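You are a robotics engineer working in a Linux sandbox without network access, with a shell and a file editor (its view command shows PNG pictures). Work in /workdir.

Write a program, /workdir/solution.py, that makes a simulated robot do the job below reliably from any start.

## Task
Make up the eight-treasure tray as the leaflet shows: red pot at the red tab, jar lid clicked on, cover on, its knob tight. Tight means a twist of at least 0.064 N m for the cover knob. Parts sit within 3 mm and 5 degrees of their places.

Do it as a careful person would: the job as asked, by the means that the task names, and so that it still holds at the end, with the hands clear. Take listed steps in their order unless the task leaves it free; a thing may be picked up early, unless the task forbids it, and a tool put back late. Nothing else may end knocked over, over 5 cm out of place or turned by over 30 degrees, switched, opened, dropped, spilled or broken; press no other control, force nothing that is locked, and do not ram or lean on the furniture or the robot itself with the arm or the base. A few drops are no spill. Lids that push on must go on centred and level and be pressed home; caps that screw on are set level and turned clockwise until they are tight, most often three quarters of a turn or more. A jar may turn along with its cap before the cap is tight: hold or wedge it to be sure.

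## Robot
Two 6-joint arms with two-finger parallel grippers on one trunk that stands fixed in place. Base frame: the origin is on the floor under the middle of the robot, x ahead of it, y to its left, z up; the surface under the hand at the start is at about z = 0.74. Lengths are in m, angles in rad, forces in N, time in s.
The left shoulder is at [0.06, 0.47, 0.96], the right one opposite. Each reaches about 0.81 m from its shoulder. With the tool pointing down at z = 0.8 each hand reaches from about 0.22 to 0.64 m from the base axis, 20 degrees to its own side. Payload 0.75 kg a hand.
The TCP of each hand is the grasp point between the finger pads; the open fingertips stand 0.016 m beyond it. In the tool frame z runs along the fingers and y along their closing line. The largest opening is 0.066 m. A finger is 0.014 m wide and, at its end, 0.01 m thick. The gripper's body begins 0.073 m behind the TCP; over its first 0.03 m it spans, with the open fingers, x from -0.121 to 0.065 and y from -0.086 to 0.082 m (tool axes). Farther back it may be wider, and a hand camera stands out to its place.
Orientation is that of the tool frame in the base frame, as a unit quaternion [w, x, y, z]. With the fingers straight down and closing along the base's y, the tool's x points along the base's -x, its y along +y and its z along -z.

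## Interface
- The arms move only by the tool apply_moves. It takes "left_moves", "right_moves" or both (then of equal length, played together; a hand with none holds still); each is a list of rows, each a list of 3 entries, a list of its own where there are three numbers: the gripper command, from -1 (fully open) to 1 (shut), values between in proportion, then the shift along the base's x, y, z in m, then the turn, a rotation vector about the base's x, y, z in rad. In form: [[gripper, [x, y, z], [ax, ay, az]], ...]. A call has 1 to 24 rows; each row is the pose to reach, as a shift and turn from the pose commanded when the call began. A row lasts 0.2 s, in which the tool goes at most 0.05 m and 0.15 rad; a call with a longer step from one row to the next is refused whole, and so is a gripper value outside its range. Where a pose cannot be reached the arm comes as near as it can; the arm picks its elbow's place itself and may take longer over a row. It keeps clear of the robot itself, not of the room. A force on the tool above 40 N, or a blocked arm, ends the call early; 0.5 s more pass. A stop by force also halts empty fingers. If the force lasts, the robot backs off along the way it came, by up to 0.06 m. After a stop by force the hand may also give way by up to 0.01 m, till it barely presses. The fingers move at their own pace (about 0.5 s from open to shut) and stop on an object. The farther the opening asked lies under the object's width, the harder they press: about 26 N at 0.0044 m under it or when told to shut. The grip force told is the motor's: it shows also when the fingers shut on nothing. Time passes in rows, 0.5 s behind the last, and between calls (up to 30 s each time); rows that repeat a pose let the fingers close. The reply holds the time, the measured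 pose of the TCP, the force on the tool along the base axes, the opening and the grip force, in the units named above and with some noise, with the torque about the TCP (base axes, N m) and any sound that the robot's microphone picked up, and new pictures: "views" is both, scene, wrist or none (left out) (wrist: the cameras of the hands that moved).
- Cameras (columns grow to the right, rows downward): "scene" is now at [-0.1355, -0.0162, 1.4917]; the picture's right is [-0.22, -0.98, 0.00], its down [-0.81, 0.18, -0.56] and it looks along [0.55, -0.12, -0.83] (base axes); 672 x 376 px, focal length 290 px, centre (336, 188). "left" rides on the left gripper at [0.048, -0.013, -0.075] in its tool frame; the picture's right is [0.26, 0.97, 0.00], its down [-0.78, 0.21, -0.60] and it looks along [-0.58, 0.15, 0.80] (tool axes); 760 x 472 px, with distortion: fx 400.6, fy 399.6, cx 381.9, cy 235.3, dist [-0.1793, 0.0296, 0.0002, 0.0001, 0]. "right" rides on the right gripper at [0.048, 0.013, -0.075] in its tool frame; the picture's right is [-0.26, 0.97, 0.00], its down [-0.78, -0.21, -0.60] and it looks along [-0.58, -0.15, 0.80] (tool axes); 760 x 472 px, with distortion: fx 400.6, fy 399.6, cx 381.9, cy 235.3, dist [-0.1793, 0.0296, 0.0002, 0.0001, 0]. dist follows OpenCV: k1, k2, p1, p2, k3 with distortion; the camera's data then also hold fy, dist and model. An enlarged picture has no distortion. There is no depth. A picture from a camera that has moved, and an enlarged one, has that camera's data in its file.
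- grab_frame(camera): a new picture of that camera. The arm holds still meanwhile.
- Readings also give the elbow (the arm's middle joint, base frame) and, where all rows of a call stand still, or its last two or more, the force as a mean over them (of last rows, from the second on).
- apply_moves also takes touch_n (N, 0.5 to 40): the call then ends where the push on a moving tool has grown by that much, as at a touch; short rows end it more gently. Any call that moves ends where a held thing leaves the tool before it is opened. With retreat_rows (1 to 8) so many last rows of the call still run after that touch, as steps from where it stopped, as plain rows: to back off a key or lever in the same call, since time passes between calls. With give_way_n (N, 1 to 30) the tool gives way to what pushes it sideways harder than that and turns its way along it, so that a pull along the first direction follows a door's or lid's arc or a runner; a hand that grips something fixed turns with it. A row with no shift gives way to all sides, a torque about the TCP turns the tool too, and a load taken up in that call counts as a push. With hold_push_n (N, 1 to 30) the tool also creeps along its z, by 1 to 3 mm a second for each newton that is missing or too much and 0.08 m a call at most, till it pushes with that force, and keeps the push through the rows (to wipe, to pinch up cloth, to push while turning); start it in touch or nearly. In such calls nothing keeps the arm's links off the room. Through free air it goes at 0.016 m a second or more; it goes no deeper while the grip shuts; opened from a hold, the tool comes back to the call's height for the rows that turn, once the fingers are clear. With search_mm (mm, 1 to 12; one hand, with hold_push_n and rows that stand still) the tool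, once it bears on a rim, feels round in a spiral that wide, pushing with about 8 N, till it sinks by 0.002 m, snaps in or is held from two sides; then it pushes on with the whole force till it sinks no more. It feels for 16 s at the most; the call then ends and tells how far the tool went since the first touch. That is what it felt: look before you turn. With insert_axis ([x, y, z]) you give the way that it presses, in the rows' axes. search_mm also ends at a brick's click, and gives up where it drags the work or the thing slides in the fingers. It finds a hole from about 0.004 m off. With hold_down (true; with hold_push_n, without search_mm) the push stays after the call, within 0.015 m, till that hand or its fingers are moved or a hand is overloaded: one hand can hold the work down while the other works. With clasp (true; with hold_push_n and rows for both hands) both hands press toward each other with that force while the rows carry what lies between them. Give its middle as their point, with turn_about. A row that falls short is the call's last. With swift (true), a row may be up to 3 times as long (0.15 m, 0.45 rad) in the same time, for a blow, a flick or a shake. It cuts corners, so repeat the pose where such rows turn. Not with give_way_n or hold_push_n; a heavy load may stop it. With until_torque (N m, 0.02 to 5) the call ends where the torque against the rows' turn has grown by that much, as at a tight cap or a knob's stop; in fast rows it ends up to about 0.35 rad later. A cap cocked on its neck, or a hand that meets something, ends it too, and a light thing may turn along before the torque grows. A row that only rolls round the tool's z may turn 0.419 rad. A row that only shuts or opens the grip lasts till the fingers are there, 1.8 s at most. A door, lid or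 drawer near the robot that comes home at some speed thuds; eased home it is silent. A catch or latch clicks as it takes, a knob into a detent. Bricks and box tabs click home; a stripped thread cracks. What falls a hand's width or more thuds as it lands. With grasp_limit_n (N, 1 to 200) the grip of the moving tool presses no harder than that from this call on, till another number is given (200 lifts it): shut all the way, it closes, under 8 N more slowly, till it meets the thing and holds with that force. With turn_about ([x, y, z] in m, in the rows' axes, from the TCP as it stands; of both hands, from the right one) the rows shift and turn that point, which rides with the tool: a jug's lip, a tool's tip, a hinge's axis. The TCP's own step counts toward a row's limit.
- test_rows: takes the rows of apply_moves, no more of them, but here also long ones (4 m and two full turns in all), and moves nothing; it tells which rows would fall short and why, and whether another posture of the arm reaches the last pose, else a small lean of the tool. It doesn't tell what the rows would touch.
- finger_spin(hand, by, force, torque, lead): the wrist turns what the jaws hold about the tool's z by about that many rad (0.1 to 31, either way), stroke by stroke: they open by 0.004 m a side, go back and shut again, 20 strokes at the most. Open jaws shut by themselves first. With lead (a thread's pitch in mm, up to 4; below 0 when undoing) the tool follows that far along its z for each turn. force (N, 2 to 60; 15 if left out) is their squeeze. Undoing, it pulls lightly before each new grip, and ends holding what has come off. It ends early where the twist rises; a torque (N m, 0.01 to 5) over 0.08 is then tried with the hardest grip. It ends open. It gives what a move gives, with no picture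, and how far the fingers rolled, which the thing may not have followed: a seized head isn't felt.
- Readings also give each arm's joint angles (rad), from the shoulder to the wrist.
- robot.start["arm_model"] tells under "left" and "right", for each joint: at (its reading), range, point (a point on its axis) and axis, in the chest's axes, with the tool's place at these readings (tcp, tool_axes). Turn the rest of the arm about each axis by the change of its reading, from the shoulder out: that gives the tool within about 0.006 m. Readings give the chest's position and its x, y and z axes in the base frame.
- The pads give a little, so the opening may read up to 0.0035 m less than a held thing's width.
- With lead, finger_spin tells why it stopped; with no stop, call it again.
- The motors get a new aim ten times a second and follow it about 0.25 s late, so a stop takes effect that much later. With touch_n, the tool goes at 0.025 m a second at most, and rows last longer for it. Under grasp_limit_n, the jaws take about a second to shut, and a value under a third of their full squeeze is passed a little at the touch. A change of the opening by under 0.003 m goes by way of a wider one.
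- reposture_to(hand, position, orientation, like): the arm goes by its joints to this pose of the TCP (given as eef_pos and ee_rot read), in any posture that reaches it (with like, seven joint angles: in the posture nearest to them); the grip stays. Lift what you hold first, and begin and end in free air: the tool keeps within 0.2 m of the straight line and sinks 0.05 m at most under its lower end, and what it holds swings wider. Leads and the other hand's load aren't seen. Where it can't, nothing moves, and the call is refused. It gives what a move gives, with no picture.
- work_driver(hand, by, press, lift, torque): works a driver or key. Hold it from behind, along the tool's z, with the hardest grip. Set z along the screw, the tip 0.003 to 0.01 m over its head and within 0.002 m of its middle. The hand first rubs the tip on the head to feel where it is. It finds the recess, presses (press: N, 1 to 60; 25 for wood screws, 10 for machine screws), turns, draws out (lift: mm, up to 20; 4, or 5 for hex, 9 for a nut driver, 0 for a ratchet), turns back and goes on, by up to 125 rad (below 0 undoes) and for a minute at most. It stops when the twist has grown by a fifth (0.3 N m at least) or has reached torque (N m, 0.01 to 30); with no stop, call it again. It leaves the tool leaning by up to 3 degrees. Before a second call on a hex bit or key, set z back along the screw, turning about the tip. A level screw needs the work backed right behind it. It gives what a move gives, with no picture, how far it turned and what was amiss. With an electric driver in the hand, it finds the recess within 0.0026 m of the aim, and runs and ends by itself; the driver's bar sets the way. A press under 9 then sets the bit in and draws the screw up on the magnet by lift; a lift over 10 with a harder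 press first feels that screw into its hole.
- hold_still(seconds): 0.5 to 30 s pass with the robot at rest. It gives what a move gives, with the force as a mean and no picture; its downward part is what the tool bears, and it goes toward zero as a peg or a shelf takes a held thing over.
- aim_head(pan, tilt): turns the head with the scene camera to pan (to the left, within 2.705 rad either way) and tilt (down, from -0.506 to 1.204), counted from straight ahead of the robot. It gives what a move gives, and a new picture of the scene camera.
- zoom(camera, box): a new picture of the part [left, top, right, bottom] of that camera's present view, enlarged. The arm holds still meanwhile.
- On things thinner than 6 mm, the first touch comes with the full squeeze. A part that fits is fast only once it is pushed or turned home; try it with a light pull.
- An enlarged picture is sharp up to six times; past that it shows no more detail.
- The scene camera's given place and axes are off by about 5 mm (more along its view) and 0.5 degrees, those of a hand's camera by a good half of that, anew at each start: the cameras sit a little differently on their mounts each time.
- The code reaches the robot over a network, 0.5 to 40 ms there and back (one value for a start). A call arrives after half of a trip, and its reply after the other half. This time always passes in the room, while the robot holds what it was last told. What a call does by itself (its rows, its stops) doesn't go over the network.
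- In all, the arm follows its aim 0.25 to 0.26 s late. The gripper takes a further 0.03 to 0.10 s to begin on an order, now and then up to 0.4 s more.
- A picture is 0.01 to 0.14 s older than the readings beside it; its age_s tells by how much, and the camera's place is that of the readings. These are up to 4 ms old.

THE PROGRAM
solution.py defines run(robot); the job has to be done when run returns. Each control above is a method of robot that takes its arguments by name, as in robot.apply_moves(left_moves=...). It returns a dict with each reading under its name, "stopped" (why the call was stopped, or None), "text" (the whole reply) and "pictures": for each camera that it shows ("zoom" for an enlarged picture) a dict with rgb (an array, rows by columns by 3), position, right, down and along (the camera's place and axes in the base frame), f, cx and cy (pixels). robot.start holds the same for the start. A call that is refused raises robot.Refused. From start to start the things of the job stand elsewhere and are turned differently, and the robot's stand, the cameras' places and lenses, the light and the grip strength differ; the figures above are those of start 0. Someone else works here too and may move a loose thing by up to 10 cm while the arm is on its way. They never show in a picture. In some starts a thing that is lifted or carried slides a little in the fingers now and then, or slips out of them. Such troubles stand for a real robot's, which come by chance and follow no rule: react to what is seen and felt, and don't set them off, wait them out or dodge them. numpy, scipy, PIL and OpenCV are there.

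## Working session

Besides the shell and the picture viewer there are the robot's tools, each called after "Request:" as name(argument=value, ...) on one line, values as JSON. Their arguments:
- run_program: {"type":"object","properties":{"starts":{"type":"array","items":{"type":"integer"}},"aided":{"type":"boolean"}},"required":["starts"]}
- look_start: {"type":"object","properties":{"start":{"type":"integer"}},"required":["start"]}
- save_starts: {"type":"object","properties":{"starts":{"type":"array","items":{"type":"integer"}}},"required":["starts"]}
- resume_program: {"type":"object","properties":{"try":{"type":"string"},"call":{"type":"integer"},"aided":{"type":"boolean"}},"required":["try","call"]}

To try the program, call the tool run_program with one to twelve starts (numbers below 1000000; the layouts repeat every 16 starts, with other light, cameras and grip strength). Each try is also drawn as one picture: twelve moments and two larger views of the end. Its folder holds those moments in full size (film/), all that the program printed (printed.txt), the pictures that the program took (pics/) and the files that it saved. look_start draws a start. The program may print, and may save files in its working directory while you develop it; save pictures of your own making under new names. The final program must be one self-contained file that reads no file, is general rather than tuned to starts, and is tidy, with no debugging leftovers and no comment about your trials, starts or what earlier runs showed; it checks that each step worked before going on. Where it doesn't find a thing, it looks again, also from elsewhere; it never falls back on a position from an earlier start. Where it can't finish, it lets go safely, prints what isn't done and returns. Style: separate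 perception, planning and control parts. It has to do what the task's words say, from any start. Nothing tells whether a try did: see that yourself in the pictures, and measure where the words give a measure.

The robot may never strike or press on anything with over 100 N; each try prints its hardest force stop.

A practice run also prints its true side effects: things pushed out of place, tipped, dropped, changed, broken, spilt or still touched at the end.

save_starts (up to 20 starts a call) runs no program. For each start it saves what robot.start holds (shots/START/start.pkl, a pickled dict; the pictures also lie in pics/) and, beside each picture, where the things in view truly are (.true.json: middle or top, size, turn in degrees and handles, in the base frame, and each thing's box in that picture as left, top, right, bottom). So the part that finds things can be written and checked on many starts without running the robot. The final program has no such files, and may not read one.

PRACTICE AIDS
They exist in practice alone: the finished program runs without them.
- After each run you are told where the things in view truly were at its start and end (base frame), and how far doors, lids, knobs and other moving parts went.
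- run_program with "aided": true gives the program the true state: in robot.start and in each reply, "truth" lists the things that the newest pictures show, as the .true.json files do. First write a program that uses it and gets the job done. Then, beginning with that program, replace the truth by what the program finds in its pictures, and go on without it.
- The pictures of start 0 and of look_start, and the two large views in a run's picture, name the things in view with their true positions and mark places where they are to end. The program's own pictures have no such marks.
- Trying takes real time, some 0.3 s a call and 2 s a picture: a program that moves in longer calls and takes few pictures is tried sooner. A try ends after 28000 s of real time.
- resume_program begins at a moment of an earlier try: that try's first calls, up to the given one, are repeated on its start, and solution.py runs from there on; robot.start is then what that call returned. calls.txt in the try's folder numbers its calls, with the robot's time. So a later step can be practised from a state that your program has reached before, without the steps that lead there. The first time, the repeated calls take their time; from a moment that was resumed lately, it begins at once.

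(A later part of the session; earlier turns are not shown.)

Request:
run_program(starts=[151,146,147,150,154,156], aided=true)

```text
start 151: the program ran to its end; ended at 1701 s after 1099 calls; force stops 0; side effects: none; picture: runs/031_start151/film.png
truly, at the start (base frame, m): lacquer tray middle [0.555, 0.025, 0.755], turned -90.0 degrees; red snack pot middle [0.365, -0.081, 0.765], turned -89.0 degrees; teal snack pot middle [0.495, -0.159, 0.765], turned -4.0 degrees; orange snack pot middle [0.335, 0.416, 0.765], turned 81.0 degrees; purple snack pot middle [0.38, 0.146, 0.765], turned -92.0 degrees; yellow snack pot middle [0.621, -0.191, 0.765], turned 127.0 degrees; blue snack pot middle [0.361, 0.034, 0.765], turned -91.0 degrees; pink snack pot middle [0.388, -0.191, 0.765], turned -91.0 degrees; green snack pot middle [0.365, 0.266, 0.765], turned -84.0 degrees; seed jar middle [0.405, -0.285, 0.763], turned -15.0 degrees; tray cover middle [0.555, 0.283, 0.767], turned -90.0 degrees; jar lid middle [0.525, -0.3, 0.746], turned -173.0 degrees; cover knob middle [0.666, -0.411, 0.753], turned -140.0 degrees
truly, at the end (base frame, m): lacquer tray middle [0.526, 0.065, 0.755], turned -91.0 degrees; red snack pot middle [0.464, 0.066, 0.771], turned -91.0 degrees; teal snack pot middle [0.484, 0.015, 0.771], turned -46.0 degrees; orange snack pot middle [0.534, -0.007, 0.771], turned -1.0 degrees; purple snack pot middle [0.584, 0.014, 0.771], turned 44.0 degrees; yellow snack pot middle [0.605, 0.063, 0.771], turned 89.0 degrees; blue snack pot middle [0.585, 0.113, 0.771], turned 134.0 degrees; pink snack pot middle [0.536, 0.135, 0.771], turned 179.0 degrees; green snack pot middle [0.486, 0.115, 0.771], turned -136.0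 degrees; seed jar middle [0.535, 0.065, 0.769], turned 143.0 degrees; tray cover middle [0.535, 0.065, 0.789], turned -137.0 degrees; jar lid middle [0.535, 0.065, 0.792], turned -128.0 degrees; cover knob middle [0.535, 0.065, 0.82], turned 158.0 degrees; cone shelf middle [0.381, -0.52, 0.757], turned -90.0 degrees; express label middle [0.487, 0.63, 0.815], turned -90.0 degrees; shelf rest middle [0.381, -0.52, 0.747], turned -90.0 degrees
truly, parts that move: gift box right inner wall turns from 90 (shut) to 0 (open) degrees: 0 at the start, 0 to 0 on the way, 0 at the end; gift box right wall top turns from 90 (shut) to 0 (open) degrees: 0 at the start, 0 to 0 on the way, 0 at the end
Planning anew: the seed jar has been moved.
Could not put the jar lid in its place: dropped on purpose.
Could not put the teal pot in its place: dropped on purpose.
Planning anew: the teal pot has settled into its place.
Could not put the cover in its place: dropped on purpose.
Could not put the cover knob in its place: dropped on purpose.
The tray is made up and its knob is tight.

start 146: the program ran to its end; ended at 1439 s after 946 calls; force stops 0; side effects: none; picture: runs/031_start146/film.png
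truly, at the start (base frame, m): lacquer tray middle [0.505, -0.025, 0.755], turned -90.0 degrees; red snack pot middle [0.327, -0.121, 0.765], turned -93.0 degrees; teal snack pot middle [0.428, -0.252, 0.765], turned -82.0 degrees; orange snack pot middle [0.317, 0.395, 0.765], turned 59.0 degrees; purple snack pot middle [0.331, 0.094, 0.765], turned -91.0 degrees; yellow snack pot middle [0.577, -0.264, 0.765], turned 53.0 degrees; blue snack pot middle [0.33, -0.016, 0.765], turned -94.0 degrees; pink snack pot middle [0.325, -0.232, 0.765], turned -91.0 degrees; green snack pot middle [0.324, 0.232, 0.765], turned -87.0 degrees; seed jar middle [0.309, -0.37, 0.763], turned -69.0 degrees; tray cover middle [0.51, 0.235, 0.767], turned -86.0 degrees; jar lid middle [0.404, -0.382, 0.746], turned 112.0 degrees; cover knob middle [0.63, -0.371, 0.753], turned -48.0 degrees
truly, at the end (base frame, m): lacquer tray middle [0.504, -0.028, 0.755], turned -91.0 degrees; red snack pot middle [0.443, -0.028, 0.771], turned -91.0 degrees; teal snack pot middle [0.461, -0.077, 0.771], turned -46.0 degrees; orange snack pot middle [0.512, -0.098, 0.771], turned -1.0 degrees; purple snack pot middle [0.563, -0.079, 0.771], turned 44.0 degrees; yellow snack pot middle [0.583, -0.029, 0.771], turned 89.0 degrees; blue snack pot middle [0.563, 0.021, 0.771], turned 134.0 degrees; pink snack pot middle [0.514, 0.042, 0.771], turned 179.0 degrees; green snack pot middle [0.463, 0.021, 0.771], turned -136.0 degrees; seed jar middle [0.513, -0.028, 0.769], turned 178.0 degrees; tray cover middle [0.513, -0.028, 0.789], turned -137.0 degrees; jar lid middle [0.513, -0.028, 0.792], turned -136.0 degrees; cover knob middle [0.513, -0.028, 0.82], turned 137.0 degrees; express label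 middle [0.437, 0.58, 0.815], turned -90.0 degrees; cone shelf middle [0.331, -0.57, 0.757], turned -90.0 degrees; shelf rest middle [0.331, -0.57, 0.747], turned -90.0 degrees
truly, parts that move: gift box right inner wall turns from 90 (shut) to 0 (open) degrees: 0 at the start, 0 to 0 on the way, 0 at the end; gift box right wall top turns from 90 (shut) to 0 (open) degrees: 0 at the start, 0 to 0 on the way, 0 at the end
Could not put the seed jar in its place: dropped on purpose.
Could not put the jar lid in its place: dropped on purpose.
Planning anew: the orange pot has been moved.
Could not put the orange pot in its place: dropped on purpose.
Planning anew: the orange pot has settled into its place.
Could not put the cover in its place: dropped on purpose.
Could not put the cover knob in its place: dropped on purpose.
The tray is made up and its knob is tight.

start 147: the program ran to its end; ended at 1635 s after 1087 calls; force stops 0; side effects: none; picture: runs/031_start147/film.png
truly, at the start (base frame, m): lacquer tray middle [0.505, -0.025, 0.755], turned -90.0 degrees; red snack pot middle [0.326, -0.137, 0.765], turned -93.0 degrees; teal snack pot middle [0.446, -0.207, 0.765], turned -11.0 degrees; orange snack pot middle [0.312, 0.378, 0.765], turned -60.0 degrees; purple snack pot middle [0.321, 0.097, 0.765], turned -94.0 degrees; yellow snack pot middle [0.576, -0.209, 0.765], turned -152.0 degrees; blue snack pot middle [0.32, -0.02, 0.765], turned -94.0 degrees; pink snack pot middle [0.34, -0.241, 0.765], turned -86.0 degrees; green snack pot middle [0.321, 0.256, 0.765], turned -80.0 degrees; seed jar middle [0.35, -0.389, 0.763], turned -96.0 degrees; tray cover middle [0.511, 0.259, 0.767], turned -86.0 degrees;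 jar lid middle [0.427, -0.317, 0.746], turned 2.0 degrees; cover knob middle [0.534, -0.352, 0.753], turned 148.0 degrees; leaflet middle [0.748, -0.005, 0.873], turned -90.0 degrees; side board middle [0.47, -0.57, 0.795], turned -90.0 degrees; label rail middle [0.428, -0.57, 0.771], turned -90.0 degrees
truly, at the end (base frame, m): lacquer tray middle [0.488, -0.044, 0.755], turned -90.0 degrees; red snack pot middle [0.426, -0.044, 0.771], turned -90.0 degrees; teal snack pot middle [0.446, -0.093, 0.771], turned -46.0 degrees; orange snack pot middle [0.496, -0.114, 0.771], turned -1.0 degrees; purple snack pot middle [0.547, -0.094, 0.771], turned 45.0 degrees; yellow snack pot middle [0.566, -0.044, 0.771], turned 90.0 degrees; blue snack pot middle [0.547, 0.006, 0.771], turned 135.0 degrees; pink snack pot middle [0.497, 0.027, 0.771], turned 179.0 degrees; green snack pot middle [0.447, 0.007, 0.771], turned -135.0 degrees; seed jar middle [0.496, -0.044, 0.769], turned -89.0 degrees; tray cover middle [0.496, -0.044, 0.789], turned -2.0 degrees; jar lid middle [0.497, -0.044, 0.793], turned -29.0 degrees; cover knob middle [0.496, -0.044, 0.82], turned 45.0 degrees; express label middle [0.437, 0.58, 0.815], turned -90.0 degrees; cone shelf middle [0.331, -0.57, 0.757], turned -90.0 degrees; shelf rest middle [0.331, -0.57, 0.747], turned -90.0 degrees
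truly, parts that move: gift box right inner wall turns from 90 (shut) to 0 (open) degrees: 0 at the start, 0 to 0 on the way, 0 at the end; gift box right wall top turns from 90 (shut) to 0 (open) degrees: 0 at the start, 0 to 0 on the way, 0 at the end
Could not put the seed jar in its place: dropped on purpose.
Could not put the red pot in its place: the right arm was stopped: stopped in row 10 (right hand): the held thing left the tool; the commanded pose is now the measured one.
Could not put the red pot in its place: dropped on purpose.
Could not put the purple pot in its place: the left arm was stopped: stopped in row 4 (left hand): the held thing left the tool; the commanded pose is now the measured one.
Could not put the cover in its place: dropped on purpose.
Could not put the cover knob in its place: dropped on purpose.
Could not set the cover knob upright: the right arm was stopped: stopped in row 4 (right hand): the held thing left the tool; the commanded pose is now the measured one.
The tray is made up and its knob is tight.

start 150: the program ran to its end; ended at 1931 s after 1013 calls; force stops 0; side effects: none; picture: runs/031_start150/film.png
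truly, at the start (base frame, m): lacquer tray middle [0.505, 0.025, 0.755], turned -90.0 degrees; red snack pot middle [0.319, -0.077, 0.765], turned -90.0 degrees; teal snack pot middle [0.475, -0.199, 0.765], turned -129.0 degrees; orange snack pot middle [0.319, 0.414, 0.765], turned -117.0 degrees; purple snack pot middle [0.326, 0.148, 0.765], turned -95.0 degrees; yellow snack pot middle [0.591, -0.165, 0.765], turned -93.0 degrees; blue snack pot middle [0.316, 0.032, 0.765], turned -89.0 degrees; pink snack pot middle [0.349, -0.189, 0.765], turned -156.0 degrees; green snack pot middle [0.323, 0.294, 0.765], turned -91.0 degrees; seed jar middle [0.376, -0.326, 0.763], turned -72.0 degrees; tray cover middle [0.521, 0.3, 0.767], turned -90.0 degrees; jar lid middle [0.499, -0.317, 0.746], turned 94.0 degrees; cover knob middle [0.568, -0.277, 0.753], turned -57.0 degrees
truly, at the end (base frame, m): lacquer tray middle [0.484, 0.05, 0.755], turned -91.0 degrees; red snack pot middle [0.422, 0.051, 0.771], turned -91.0 degrees; teal snack pot middle [0.442, 0.0, 0.771], turned -45.0 degrees; orange snack pot middle [0.492, -0.021, 0.771], turned -1.0 degrees; purple snack pot middle [0.541, -0.001, 0.771], turned 45.0 degrees; yellow snack pot middle [0.563, 0.05, 0.771], turned 89.0 degrees; blue snack pot middle [0.543, 0.098, 0.771], turned 134.0 degrees; pink snack pot middle [0.493, 0.121, 0.771], turned 179.0 degrees; green snack pot middle [0.443, 0.1, 0.771], turned -136.0 degrees; seed jar middle [0.492, 0.051, 0.769], turned 65.0 degrees; tray cover middle [0.492, 0.05, 0.789], turned -92.0 degrees; jar lid middle [0.492, 0.051, 0.792], turned -78.0 degrees; cover knob middle [0.492, 0.05, 0.82], turned 8.0 degrees; express label middle [0.437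, 0.63, 0.815], turned -90.0 degrees; cone shelf middle [0.331, -0.52, 0.757], turned -90.0 degrees; shelf rest middle [0.331, -0.52, 0.747], turned -90.0 degrees
truly, parts that move: gift box right inner wall turns from 90 (shut) to 0 (open) degrees: 0 at the start, 0 to 0 on the way, 0 at the end
Could not put the pink pot in its place: dropped on purpose.
Planning anew: the pink pot has settled into its place.
Could not put the cover in its place: the left arm was stopped: stopped in row 1 (left hand): the held thing left the tool; the commanded pose is now the measured one.
Could not put the cover in its place: the left arm was stopped: stopped in row 1 (left hand): the held thing left the tool; the commanded pose is now the measured one.
Could not put the cover in its place: dropped on purpose.
Could not put the cover knob in its place: dropped on purpose.
Could not set the cover knob upright: no way found to pick up the cover knob.
The tray is made up and its knob is tight.

start 154: the program ran to its end; ended at 1327 s after 883 calls; force stops 0; side effects: none; picture: runs/031_start154/film.png
truly, at the start (base frame, m): lacquer tray middle [0.505, 0.075, 0.755], turned -90.0 degrees; red snack pot middle [0.322, -0.029, 0.765], turned -73.0 degrees; teal snack pot middle [0.47, -0.102, 0.765], turned -89.0 degrees; orange snack pot middle [0.311, 0.436, 0.765], turned -93.0 degrees; purple snack pot middle [0.322, 0.199, 0.765], turned -94.0 degrees; yellow snack pot middle [0.581, -0.182, 0.765], turned -18.0 degrees; blue snack pot middle [0.33, 0.083, 0.765], turned -94.0 degrees; pink snack pot middle [0.306, -0.162, 0.765], turned 178.0 degrees; green snack pot middle [0.31, 0.323, 0.765], turned -89.0 degrees; seed jar middle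 [0.365, -0.277, 0.763], turned -84.0 degrees; tray cover middle [0.521, 0.35, 0.767], turned -90.0 degrees; jar lid middle [0.486, -0.284, 0.746], turned 82.0 degrees; cover knob middle [0.701, -0.275, 0.753], turned -56.0 degrees; cone shelf middle [0.331, -0.47, 0.757], turned -90.0 degrees; side board middle [0.47, -0.47, 0.795], turned -90.0 degrees; label rail middle [0.428, -0.47, 0.771], turned -90.0 degrees
truly, at the end (base frame, m): lacquer tray middle [0.506, 0.07, 0.755], turned -90.0 degrees; red snack pot middle [0.444, 0.071, 0.771], turned -90.0 degrees; teal snack pot middle [0.464, 0.021, 0.771], turned -45.0 degrees; orange snack pot middle [0.514, 0.0, 0.771], turned -1.0 degrees; purple snack pot middle [0.564, 0.02, 0.771], turned 45.0 degrees; yellow snack pot middle [0.584, 0.07, 0.771], turned 90.0 degrees; blue snack pot middle [0.564, 0.12, 0.771], turned 135.0 degrees; pink snack pot middle [0.515, 0.141, 0.771], turned 180.0 degrees; green snack pot middle [0.465, 0.12, 0.771], turned -135.0 degrees; seed jar middle [0.515, 0.071, 0.769], turned 66.0 degrees; tray cover middle [0.514, 0.07, 0.789], turned -91.0 degrees; jar lid middle [0.515, 0.071, 0.792], turned -143.0 degrees; cover knob middle [0.514, 0.07, 0.82], turned 67.0 degrees; express label middle [0.437, 0.68, 0.815], turned -90.0 degrees; cone shelf middle [0.331, -0.47, 0.757], turned -90.0 degrees; shelf rest middle [0.331, -0.47, 0.747], turned -90.0 degrees
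truly, parts that move: gift box right inner wall turns from 90 (shut) to 0 (open) degrees: 0 at the start, 0 to 0 on the way, 0 at the end
Could not put the jar lid in its place: dropped on purpose.
Planning anew: the jar lid has settled into its place.
Could not put the red pot in its place: dropped on purpose.
Could not put the red pot in its place: the left arm was stopped: stopped in row 4 (left hand): the held thing left the tool; the commanded pose is now the measured one.
Planning anew: the yellow pot has been moved.
Planning anew: the yellow pot has been moved.
Could not put the cover in its place: dropped on purpose.
Could not put the cover knob in its place: dropped on purpose.
The tray is made up and its knob is tight.

start 156: the program ran to its end; ended at 1501 s after 989 calls; force stops 0; side effects: none; picture: runs/031_start156/film.png
truly, at the start (base frame, m): lacquer tray middle [0.505, -0.025, 0.755], turned -90.0 degrees; red snack pot middle [0.331, -0.127, 0.765], turned -87.0 degrees; teal snack pot middle [0.437, -0.242, 0.765], turned -83.0 degrees; orange snack pot middle [0.324, 0.392, 0.765], turned -110.0 degrees; purple snack pot middle [0.323, 0.095, 0.765], turned -89.0 degrees; yellow snack pot middle [0.541, -0.267, 0.765], turned -98.0 degrees; blue snack pot middle [0.325, -0.016, 0.765], turned -85.0 degrees; pink snack pot middle [0.333, -0.261, 0.765], turned -90.0 degrees; green snack pot middle [0.31, 0.232, 0.765], turned -97.0 degrees; seed jar middle [0.37, -0.368, 0.763], turned 44.0 degrees; tray cover middle [0.513, 0.244, 0.767], turned -89.0 degrees; jar lid middle [0.471, -0.373, 0.746], turned 164.0 degrees; cover knob middle [0.588, -0.369, 0.753], turned -40.0 degrees; leaflet middle [0.748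, -0.005, 0.873], turned -90.0 degrees; side board middle [0.47, -0.57, 0.795], turned -90.0 degrees
truly, at the end (base frame, m): lacquer tray middle [0.48, -0.061, 0.755], turned -91.0 degrees; red snack pot middle [0.419, -0.06, 0.771], turned -91.0 degrees; teal snack pot middle [0.438, -0.11, 0.771], turned -46.0 degrees; orange snack pot middle [0.488, -0.131, 0.771], turned -1.0 degrees; purple snack pot middle [0.539, -0.112, 0.771], turned 44.0 degrees; yellow snack pot middle [0.559, -0.063, 0.771], turned 89.0 degrees; blue snack pot middle [0.539, -0.012, 0.771], turned 134.0 degrees; pink snack pot middle [0.49, 0.008, 0.771], turned 180.0 degrees; green snack pot middle [0.439, -0.011, 0.771], turned -136.0 degrees; seed jar middle [0.488, -0.062, 0.769], turned 24.0 degrees; tray cover middle [0.489, -0.061, 0.789], turned 133.0 degrees; jar lid middle [0.488, -0.062, 0.792], turned 123.0 degrees; cover knob middle [0.489, -0.061, 0.82], turned -95.0 degrees; express label middle [0.437, 0.58, 0.815], turned -90.0 degrees; cone shelf middle [0.331, -0.57, 0.757], turned -90.0 degrees; shelf rest middle [0.331, -0.57, 0.747], turned -90.0 degrees
truly, parts that move: gift box right inner wall turns from 90 (shut) to 0 (open) degrees: 0 at the start, 0 to 0 on the way, 0 at the end; gift box right wall top turns from 90 (shut) to 0 (open) degrees: 0 at the start, 0 to 0 on the way, 0 at the end
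Could not put the seed jar in its place: dropped on purpose.
Could not put the jar lid in its place: dropped on purpose.
Could not put the red pot in its place: dropped on purpose.
Could not set the red pot upright: the red pot is not where it should be.
Planning anew: the red pot has settled into its place.
Could not put the cover in its place: dropped on purpose.
Could not put the cover knob in its place: dropped on purpose.
The tray is made up and its knob is tight.
```

```bash
cd /workdir; grep -ho "heard: [a-z ]*" runs/029*/dev.txt runs/031*/dev.txt | sort | uniq -c; for s in 151 146 147 150 154 156; do awk '/run_down/{p=1} p' runs/031_start$s/dev.txt | awk '/stroke:/{printf "|%s", $3} /twist/{printf " %s", $2} /tighten/{printf " TIGHTEN "}' | tail -c 150; echo; done; cat runs/031_start150/printed.txt | tail -3; ls runs/031_start150 | grep -v "look\|state\|survey"
```

```text
     12 heard: snap
2.4|2.4|2.8|2.8|3.1|3.2|3.6|3.6|4.0|3.9|4.4|4.5|4.8|4.9|5.1|5.2|5.6|5.8|5.7|5.8|5.6|5.6 TIGHTEN  0.036 0.021 0.001|5.6 0.124 0.208|5.8 0.101 0.226|5.6
1.6|1.9|2.1|2.3|2.6|2.8|3.1|3.3|3.6|3.8|4.1|4.3|4.5|4.9|5.2|5.3|5.6|5.8|6.0|6.4|6.6|6.8|6.8|6.8|6.8 TIGHTEN  0.069 0.018 0.035|6.8 0.209|6.9 0.222|6.8
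1.5|1.5|1.8|2.1|2.4|2.7|2.9|3.1|3.5|3.6|3.9|4.2|4.5|4.7|5.0|5.2|5.5|5.7|5.9|6.2|6.5|6.7|6.6|6.7|6.7 TIGHTEN  0.022 0.024 0.023|6.7 0.325|6.6 0.295|6.6
0.6|0.9|1.1|1.1|1.4|1.8|1.6|2.2|2.4|2.6|3.0|2.8|3.2|3.2|3.5|3.8|4.3|4.1|4.4|5.1|5.2|5.3|5.7|5.8|5.6 TIGHTEN  0.039 0.028 0.016|5.7 0.204|5.7 0.143|5.6
0.9|1.2|1.6|1.8|1.8|1.9|2.2|2.5|2.7|3.1|3.3|3.5|3.8|4.0|4.3|4.6|4.8|5.0|5.3|5.4|5.7|5.8|5.8|5.9|5.8 TIGHTEN  0.050 0.037 0.039|5.7 0.191|5.6 0.194|5.8
.3|2.5|2.8|3.0|3.3|3.5|3.7|4.0|4.3|4.5|4.6|5.1|5.3|5.4|5.6|5.9|6.2|6.4|6.8|6.7|6.7|6.7 TIGHTEN  -0.002 0.015 0.005|6.7 0.082 0.087 0.188|5.7 0.211|6.7
Could not put the cover knob in its place: dropped on purpose.
Could not set the cover knob upright: no way found to pick up the cover knob.
The tray is made up and its knob is tight.
calls.txt
dev.txt
film
film.png
moves.pkl
pics
printed.txt
solution.py
```

View /workdir/runs/031_start147/film.png

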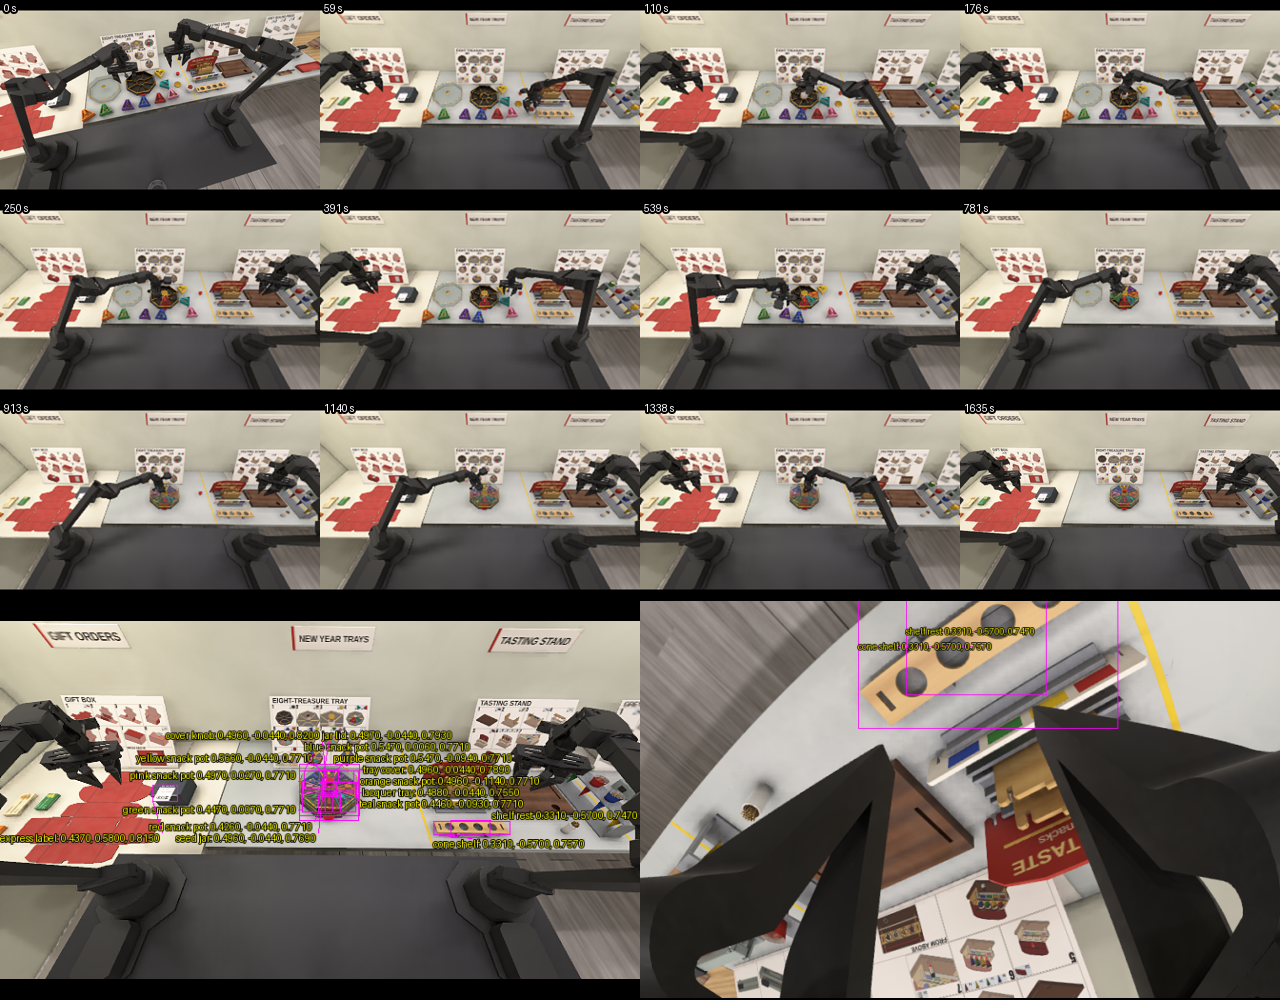

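```bash
cd /workdir; cat dev/mk.sh; wc -l src/*.py; cat src/00_head.py src/05_chain.py src/10_shapes.py src/15_models.py
```

```text
#!/bin/bash
cd /workdir; cat src/*.py "$@" > solution.py; python3 -m py_compile solution.py && echo built
   125 src/00_head.py
    67 src/05_chain.py
   113 src/10_shapes.py
    95 src/15_models.py
   339 src/20_vision.py
   150 src/22_things.py
   189 src/24_search.py
    54 src/26_calibration.py
   237 src/28_eyes.py
   380 src/30_planner.py
   142 src/40_arm.py
   319 src/50_skills.py
   160 src/60_job.py
  2370 total
"""Makes up the eight-treasure tray: jar, lid, eight pots, cover and knob, in the leaflet's order.

Parts of this file: geometry, models of the things, perception, planning, control and the job itself.
Poses are 4 x 4 matrices in the base frame; lengths are in m and angles in rad.
"""
import collections
import contextlib
import functools
import itertools

import cv2
import numpy as np
from scipy.linalg import block_diag
from scipy.spatial import ConvexHull
from scipy.spatial.transform import Rotation

DEG = np.pi / 180
UP = np.array([0.0, 0.0, 1.0])
DOWN = np.diag([-1.0, 1.0, -1.0])
TABLE_Z = 0.74


class Trouble(Exception):
    """A step cannot be done."""


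class Changed(Trouble):
    """Something has been found in a new place, so the plan no longer holds."""


# ======================================================================================================
# Geometry
# ======================================================================================================

def rot_x(angle):
    c, s = np.cos(angle), np.sin(angle)
    return np.array([[1, 0, 0], [0, c, -s], [0, s, c]])


def rot_y(angle):
    c, s = np.cos(angle), np.sin(angle)
    return np.array([[c, 0, s], [0, 1, 0], [-s, 0, c]])


def rot_z(angle):
    c, s = np.cos(angle), np.sin(angle)
    return np.array([[c, -s, 0], [s, c, 0], [0, 0, 1]])


def rot_of(vector):
    return cv2.Rodrigues(np.asarray(vector, float))[0]


def vector_of(rotation):
    return Rotation.from_matrix(rotation).as_rotvec()


def pose_of(place=(0, 0, 0), rotation=None):
    pose = np.eye(4)
    pose[:3, 3] = place
    if rotation is not None:
        pose[:3, :3] = rotation
    return pose


def inverse(pose):
    return pose_of(-pose[:3, :3].T @ pose[:3, 3], pose[:3, :3].T)


def carry(pose, points):
    """Points of a pose's own frame, in the frame that the pose is given in."""
    return np.asarray(points) @ pose[:3, :3].T + pose[:3, 3]


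def shifted(pose, shift):
    return pose_of(shift) @ pose


def raised(pose, height):
    return shifted(pose, height * UP)


def backed(tool, distance):
    """A tool pose drawn back upward, square to the line along which the fingers close."""
    return shifted(tool, distance * unit(UP - tool[2, 1] * tool[:3, 1]))


def turned(pose, angle):
    """A pose turned about the upright through its own origin."""
    return pose_of(pose[:3, 3], rot_z(angle) @ pose[:3, :3])


def standing(place, yaw):
    return pose_of([place[0], place[1], TABLE_Z], rot_z(yaw))


def twisted(pose, twist, pivot):
    """A pose after a shift (twist[:3]) and a turn about a pivot (twist[3:]), both along the base axes."""
    turn = rot_of(twist[3:])
    return pose_of(pivot + twist[:3] + turn @ (pose[:3, 3] - pivot), turn @ pose[:3, :3])


def twist_between(start, end):
    return np.r_[end[:3, 3] - start[:3, 3], vector_of(end[:3, :3] @ start[:3, :3].T)]


def yaw_of(pose):
    return np.arctan2(pose[1, 0] - pose[0, 1], pose[0, 0] + pose[1, 1])


def tilt_of(pose):
    return np.arccos(np.clip(pose[2, 2], -1, 1))


def wrapped(angle, period=2 * np.pi):
    return (angle + period / 2) % period - period / 2


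def unit(vectors):
    return vectors / np.maximum(np.linalg.norm(vectors, axis=-1, keepdims=True), 1e-12)


def length(vector):
    return float(np.linalg.norm(vector))


# ======================================================================================================
# Kinematics
# ======================================================================================================

class Chain:
    """One arm's links. Joints: waist, shoulder, elbow, forearm roll, wrist pitch and wrist roll."""

    UPPER_ARM, ELBOW_SET, FOREARM, HAND = np.hypot(0.3, 0.06), np.arctan2(0.06, 0.3), 0.3, 0.1997
    LONGEST_SPAN = 0.6
    TOOL_AXES = np.array([[0.0, 0, 1], [0, 1, 0], [-1, 0, 0]])
    LOW = np.array([-3.05, -1.81, 0.035, -3.05, 0.0, -3.05])
    HIGH = np.array([3.05, 1.22, 3.10, 3.05, 2.19, 3.05])
    EASY_LOW, EASY_HIGH = LOW + [0.1, 0.03, 0.5, 0.2, 0.35, 0.15], HIGH - [0.1, 0.015, 0.5, 0.2, 0.22, 0.15]

    def __init__(self, side, start):
        self.shoulder = np.add(start["chest position"], start["arm_model"][side]["point"][1])
        self.senses = np.array([1, 1, 1, 1, 1, 1] if side == "right" else [-1, 1, 1, -1, 1, -1])

    def from_reading(self, angles):
        return self.senses * np.delete(angles, 2)

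    def as_reading(self, joints):
        return np.insert(self.senses * joints, 2, 0.0)

    def links(self, joints):
        """A point on each joint's axis, the axes, and the tool's pose."""
        waist = rot_z(joints[0])
        upper = waist @ rot_y(joints[1] + self.ELBOW_SET)
        forearm = waist @ rot_y(joints[1] + joints[2] - np.pi / 2) @ rot_x(joints[3])
        hand = forearm @ rot_y(joints[4]) @ rot_x(joints[5])
        elbow = self.shoulder + self.UPPER_ARM * upper[:, 2]
        wrist = elbow + self.FOREARM * forearm[:, 0]
        return (np.array([self.shoulder, self.shoulder, elbow, wrist, wrist, wrist]),
                np.array([UP, waist[:, 1], waist[:, 1], forearm[:, 0], forearm[:, 1], hand[:, 0]]),
                pose_of(wrist + self.HAND * hand[:, 0], hand @ self.TOOL_AXES))

    def pose(self, joints):
        return self.links(joints)[2]

    def jacobian(self, joints):
        points, axes, pose = self.links(joints)
        return np.vstack([np.cross(axes, pose[:3, 3] - points).T, axes.T])

    def solve(self, poses):
        """The joints for one tool pose or an array of them; beyond the arm's reach the elbow comes out overstretched."""
        wrist = poses[..., :3, 3] - self.HAND * poses[..., :3, 2] - self.shoulder
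        beyond = np.maximum(np.linalg.norm(wrist, axis=-1) - self.LONGEST_SPAN, 0)
        span = np.clip(np.linalg.norm(wrist, axis=-1), 0.05, self.LONGEST_SPAN)
        waist = np.arctan2(wrist[..., 1], wrist[..., 0])
        rise = np.arcsin(unit(wrist)[..., 2])
        corner = [np.arccos(np.clip((a * a + span * span - b * b) / (2 * a * span), -1, 1))
                  for a, b in ((self.UPPER_ARM, self.FOREARM), (self.FOREARM, self.UPPER_ARM))]
        shoulder, pitch = np.pi / 2 - rise - corner[0] - self.ELBOW_SET, corner[1] - rise
        cw, sw, cp, sp = np.cos(waist), np.sin(waist), np.cos(pitch), np.sin(pitch)
        forearm = np.stack([cw * cp, sw * cp, -sp, -sw, cw, 0 * cw, cw * sp, sw * sp, cp], axis=-1)
        hand = forearm.reshape(*waist.shape, 3, 3) @ poses[..., :3, :3] @ self.TOOL_AXES.T
        elbow = pitch - shoulder + np.pi / 2 - 15 * beyond
        return np.stack([waist, shoulder, elbow, np.arctan2(hand[..., 1, 0], -hand[..., 2, 0]),
                         np.arccos(np.clip(hand[..., 0, 0], -1, 1)), np.arctan2(hand[..., 0, 1], hand[..., 0, 2])], axis=-1)

    def within_reach(self, joints):
        return np.clip(joints, self.LOW + [0, 0, 0.43, 0, 0.2, 0], self.HIGH)

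    def leeway(self, joints):
        """How far the joints are from their ends, a stretched elbow and a straight wrist; below 0 they are too near."""
        return np.minimum(joints - self.EASY_LOW, self.EASY_HIGH - joints).min(axis=-1)

# ======================================================================================================
# Models: convex solids, with the edges by which they show in a picture
# ======================================================================================================

def along_edge(start, end, spacing):
    count = max(1, int(length(end - start) / spacing))
    return start + np.outer((np.arange(count) + 0.5) / count, end - start)


class Solid:
    """A convex body. With a paint, its outline is looked for; without one it only hides what is behind it. A glossy
    face loses its colour when it is seen at a slant of less than `gloss`."""

    def __init__(self, corners, paint=None, shows=None, spacing=0.0025, gloss=0.0):
        hull = ConvexHull(corners)
        self.corners, self.paint, self.gloss = hull.points[hull.vertices], paint, gloss
        self.planes = hull.equations[np.unique(hull.equations.round(6) + 0.0, axis=0, return_index=True)[1]]
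        self.centre = (self.corners.min(axis=0) + self.corners.max(axis=0)) / 2
        self.radius = np.linalg.norm(self.corners - self.centre, axis=1).max()
        rows = []
        for face, neighbours in enumerate(hull.neighbors if paint else []):
            for other in neighbours[neighbours > face]:
                normals = hull.equations[[face, other], :3]
                start, end = hull.points[np.intersect1d(hull.simplices[face], hull.simplices[other])]
                if normals[0] @ normals[1] < 0.99999 and (shows is None or shows(start, end)):
                    rows += [[point, unit(end - start), *normals] for point in along_edge(start, end, spacing)]
        self.edges = np.array(rows).reshape(-1, 4, 3)

    def outline(self, eye):
        """Point, direction and inward direction of the edges that bound the solid as seen from an eye."""
        facing = np.einsum("nkj,nj->nk", self.edges[:, 2:], unit(eye - self.edges[:, 0]))
        edges = self.edges[(facing.min(axis=1) < 0) & (facing.max(axis=1) > self.gloss)]
        return np.stack([edges[:, 0], edges[:, 1], -unit(edges[:, 2] + edges[:, 3])], axis=1)

    def cuts(self, starts, ends, margin=0.0):
        """Which of the straight lines from starts to ends pass through the solid, grown by a margin."""
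        ends = np.broadcast_to(ends, starts.shape)
        run = ends - starts
        share = np.clip(np.einsum("nj,nj->n", self.centre - starts, run) / np.einsum("nj,nj->n", run, run), 0, 1)
        near = np.linalg.norm(starts + share[:, None] * run - self.centre, axis=1) < self.radius + abs(margin)
        if near.any():
            height = starts[near] @ self.planes[:, :3].T + self.planes[:, 3] - margin
            slope = run[near] @ self.planes[:, :3].T
            slope[np.abs(slope) < 1e-12] = 1e-12
            crossing = -height / slope
            enter = np.where(slope < 0, crossing, 0).max(axis=1)
            leave = np.where(slope > 0, crossing, 1).min(axis=1)
            near[near] = np.maximum(enter, 0) < np.minimum(leave, 1)
        return near


class Border:
    """The border of a level face that is lighter than what lies next to it.

    The corners run counterclockwise round the face as seen from above. With `fold`, the face ends at a wall that
    goes down, and the border counts only where that wall is in sight.
    """

    def __init__(self, corners, paint, fold=False, closed=True, spacing=0.0025):
        corners = np.asarray(corners, float)
        pairs = zip(corners, np.roll(corners, -1, axis=0) if closed else corners[1:])
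        self.edges = np.array([[point, unit(end - start), np.cross(UP, unit(end - start))]
                               for start, end in pairs for point in along_edge(start, end, spacing)])
        self.paint, self.fold = paint, fold

    def outline(self, eye):
        sight = unit(eye - self.edges[:, 0])
        shown = sight[:, 2] > 0.12
        if self.fold:
            shown &= np.einsum("nj,nj->n", sight, self.edges[:, 2]) < -0.15
        return self.edges[shown]


class Shape:
    """`glass` holds the solids that are in the way of the hand and do not count for the eye."""

    def __init__(self, solids, borders=(), glass=()):
        self.solids, self.borders, self.glass = list(solids), list(borders), list(glass)
        self.hull = Solid(np.vstack([solid.corners for solid in self.solids]))


def ring(radius, z, count=40):
    angles = np.arange(count) * 2 * np.pi / count
    return np.stack([radius * np.cos(angles), radius * np.sin(angles), np.full(count, z)], axis=1)


def octagon(apothem, z):
    return ring(apothem / np.cos(np.pi / 8), z, 8) @ rot_z(np.pi / 8).T


def turned_body(profile, count=40):
    return np.vstack([ring(radius, z, count) for radius, z in profile])


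def box(xs, ys, zs):
    return np.array(list(itertools.product(xs, ys, zs)), float)


def spread_over(corners):
    """Points spread over the outline of corners as seen from above, at z = 0."""
    outline = cv2.convexHull(corners[:, :2].astype(np.float32))[:, 0]
    rim = np.vstack([np.linspace(a, b, 1 + int(length(b - a) / 0.02), endpoint=False)
                     for a, b in zip(outline, np.roll(outline, -1, axis=0))])
    return np.vstack([np.c_[share * rim, np.zeros(len(rim))] for share in (1, 0.6)] + [np.zeros(3)])


def octagon_walls(section, paint, shown_above=-1.0):
    """The eight sides of an octagonal ring with a convex section of (apothem, z) corners."""
    side = np.array([[a, sign * a * np.tan(np.pi / 8), z] for a, z in section for sign in (-1, 1)])
    return [Solid(side @ rot_z(k * np.pi / 4).T, paint, lambda a, b: length(a - b) > 0.02 and a[2] > shown_above, 0.004)
            for k in range(8)]


# Each thing's origin lies on the table under its middle. A pot's x points to its narrow end, the tray's to its tab.

POT_ORDER = ("red", "teal", "orange", "purple", "yellow", "blue", "pink", "green")  # counterclockwise from the tab
TRAY_FLOOR, TRAY_LEDGE, TRAY_RIDGE, TRAY_LIP = 0.006, 0.020, 0.0198, 0.029
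TRAY_TAB = box((0.121, 0.131), (-0.012, 0.012), (0.008,))
POT_RADIUS, POT_TOP = 0.0703, 0.032
POT_MIDDLE = np.array([-0.009, 0, POT_TOP / 2])  # equally far from its three long walls
JAR_TOP, LID_HEIGHT, LID_SEAT = 0.046, 0.0116, 0.040
COVER_SEAT, COVER_TOP, COVER_DISC, COVER_STUD = 0.0215, 0.0427, 0.044, 0.053
KNOB_PERCH = 0.007  # over the disc, before the thread has taken it
THREAD_LENGTH, THREAD_PITCH = 0.006, 0.001


def pot_shape(paint):
    def wedge(half_length, half_width):
        narrow = half_width - 2 * half_length * np.tan(np.pi / 8)
        return np.array([[half_length, -narrow, POT_TOP], [half_length, narrow, POT_TOP],
                         [-half_length, half_width, POT_TOP], [-half_length, -half_width, POT_TOP]])

    top, window = wedge(0.037, 0.04185), wedge(0.031, 0.03287)
    fin = np.vstack([box((-0.0195, 0.0045), (-0.006, 0.006), (POT_TOP, 0.0487)),
                     box((-0.0187, 0.0037), (-0.0052, 0.0052), (0.0495,))])
    sills = [Border(window[a] + np.outer(span, window[b] - window[a]), paint, closed=False)
             for a, b, span in ((2, 1, (0.05, 0.85)), (0, 3, (0.15, 0.95)), (3, 2, (0.05, 0.38)), (3, 2, (0.62, 0.95)))]
    return Shape([Solid(np.vstack([top, top * [1, 1, 0]]), paint, gloss=0.25), Solid(fin, paint)], [Border(top, paint, fold=True), *sills])


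def tray_shape():
    def ridge(middle):
        return [(middle - 0.0015, TRAY_FLOOR), (middle - 0.0015, TRAY_RIDGE - 0.003), (middle, TRAY_RIDGE),
                (middle + 0.0015, TRAY_RIDGE - 0.003), (middle + 0.0015, TRAY_FLOOR)]

    lip = [(0.1126, TRAY_LEDGE), (0.1126, 0.0266), (0.1114, 0.0286), (0.1088, 0.0286), (0.1085, 0.0283), (0.1085, TRAY_LEDGE)]
    divider = np.array([[x, y, z] for x in (0.0357, 0.1164) for y, z in ridge(0)])
    return Shape([Solid(np.vstack([octagon(0.1175, 0), octagon(0.1175, 0.004)]), "black", lambda a, b: a[2] + b[2] < 0.001, 0.004),
                  *octagon_walls([(a, z) for a in (0.1085, 0.1175) for z in (0.004, TRAY_LEDGE)], "black", TRAY_LEDGE - 0.001),
                  *octagon_walls(lip, "gold", TRAY_LEDGE + 0.001), *octagon_walls(ridge(0.0305), "gold", TRAY_FLOOR + 0.001),
                  *[Solid(divider @ rot_z((k + 0.5) * np.pi / 4).T, "gold",
                          lambda a, b: length(a - b) > 0.03 and a[2] > TRAY_FLOOR + 0.002, 0.004) for k in range(8)]],
                 glass=[Solid(box((0.1175, 0.136), (-0.019, 0.019), (0, 0.012)))])


def cover_shape():
    metal = [Solid(turned_body([(0.0154, COVER_DISC - 0.002), (0.0154, COVER_DISC)], 32), "gold"),
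             Solid(turned_body([(0.002, COVER_DISC), (0.002, COVER_STUD)], 16), "gold", None, 0.001)]
    return Shape([*octagon_walls([(a, z) for a in (0.1125, 0.1164) for z in (COVER_TOP - 0.0006, COVER_TOP)], "trim"),
                  *octagon_walls([(a, z) for a in (0.1161, 0.1166) for z in (0, 0.0038)], "trim"), *metal],
                 glass=[Solid(np.vstack([octagon(0.1166, 0), octagon(0.1166, COVER_TOP)]))])


def jar_shape():
    return Shape([Solid(turned_body([(0.026, 0), (0.028, 0.002), (0.028, 0.0375), (0.027, 0.0385)]), "white"),
                  Solid(turned_body([(0.0238, 0.0385), (0.0238, JAR_TOP)]), "white")],
                 [Border(ring(0.0238, JAR_TOP), "white"), Border(ring(0.0215, JAR_TOP)[::-1], "white")])


def lid_shape():
    return Shape([Solid(turned_body([(0.0283, 0), (0.0283, 0.0096), (0.0277, 0.011), (0.0263, LID_HEIGHT)]), "gold")])


def knob_shape():
    return Shape([Solid(turned_body([(0.0142, 0.0103), (0.0147, 0.0108), (0.0147, 0.025), (0.0142, 0.0255)], 24), "red", None, 0.0015),
                  Solid(turned_body([(0.0106, 0), (0.0106, 0.0103)], 24), "gold", None, 0.0015)])


# The gripper, in the tool frame. A finger's sections are its spans along x and y, at a z.

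WIDEST_GAP = 0.066
PAD = np.array([0.0033, 0.0, 0.0127])
FINGER_SECTIONS = (((-0.0017, 0.0083), (0.0, 0.0017), 0.0167), ((-0.0152, 0.016), (0.0037, 0.0185), -0.022),
                   ((-0.019, 0.0215), (0.004, 0.026), -0.04), ((-0.021, 0.028), (0.005, 0.029), -0.051),
                   ((-0.02, 0.025), (0.007, 0.03), -0.068))
HAND_BLOCKS = (((-0.024, 0.024), (-0.086, 0.086), (-0.098, -0.073)), ((0.03, 0.065), (-0.027, 0.027), (-0.095, -0.073)),
               ((-0.121, -0.03), (-0.025, 0.025), (-0.125, -0.085)), ((-0.03, 0.03), (-0.035, 0.035), (-0.22, -0.11)))
HAND_SOLIDS = [Solid(box(*block)) for block in HAND_BLOCKS]


@functools.lru_cache(None)
def finger_shape(gap):
    """Both fingers at an opening; only their ends are looked for in pictures."""
    sections = [box(xs, ys, (z,)) + [0, gap / 2, 0] for xs, ys, z in FINGER_SECTIONS]
    return Shape(Solid(np.vstack(sections[k:k + 2]) * [1, side, 1], None if k else "black", lambda a, b: max(a[2], b[2]) > 0, 0.001)
                 for k in range(len(sections) - 1) for side in (1, -1))


@functools.lru_cache(None)
def hand_points(gap):
    """Points spread over the fingers, at an opening, and over the body of the hand."""
    sections = [box(xs, ys, (z,)) + [0, gap / 2, 0] for xs, ys, z in FINGER_SECTIONS]
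    finger = np.vstack([np.linspace(a, b, 1 + int(abs(a - b)[0, 2] / 0.012), endpoint=False).reshape(-1, 3)
                        for a, b in zip(sections, sections[1:])])
    blocks = [box(*(np.linspace(low, high, 2 + int((high - low) / step)) for (low, high), step in zip(block, (0.025, 0.025, 0.06))))
              for block in HAND_BLOCKS]
    return np.vstack([finger, finger * [1, -1, 1], *blocks])
```

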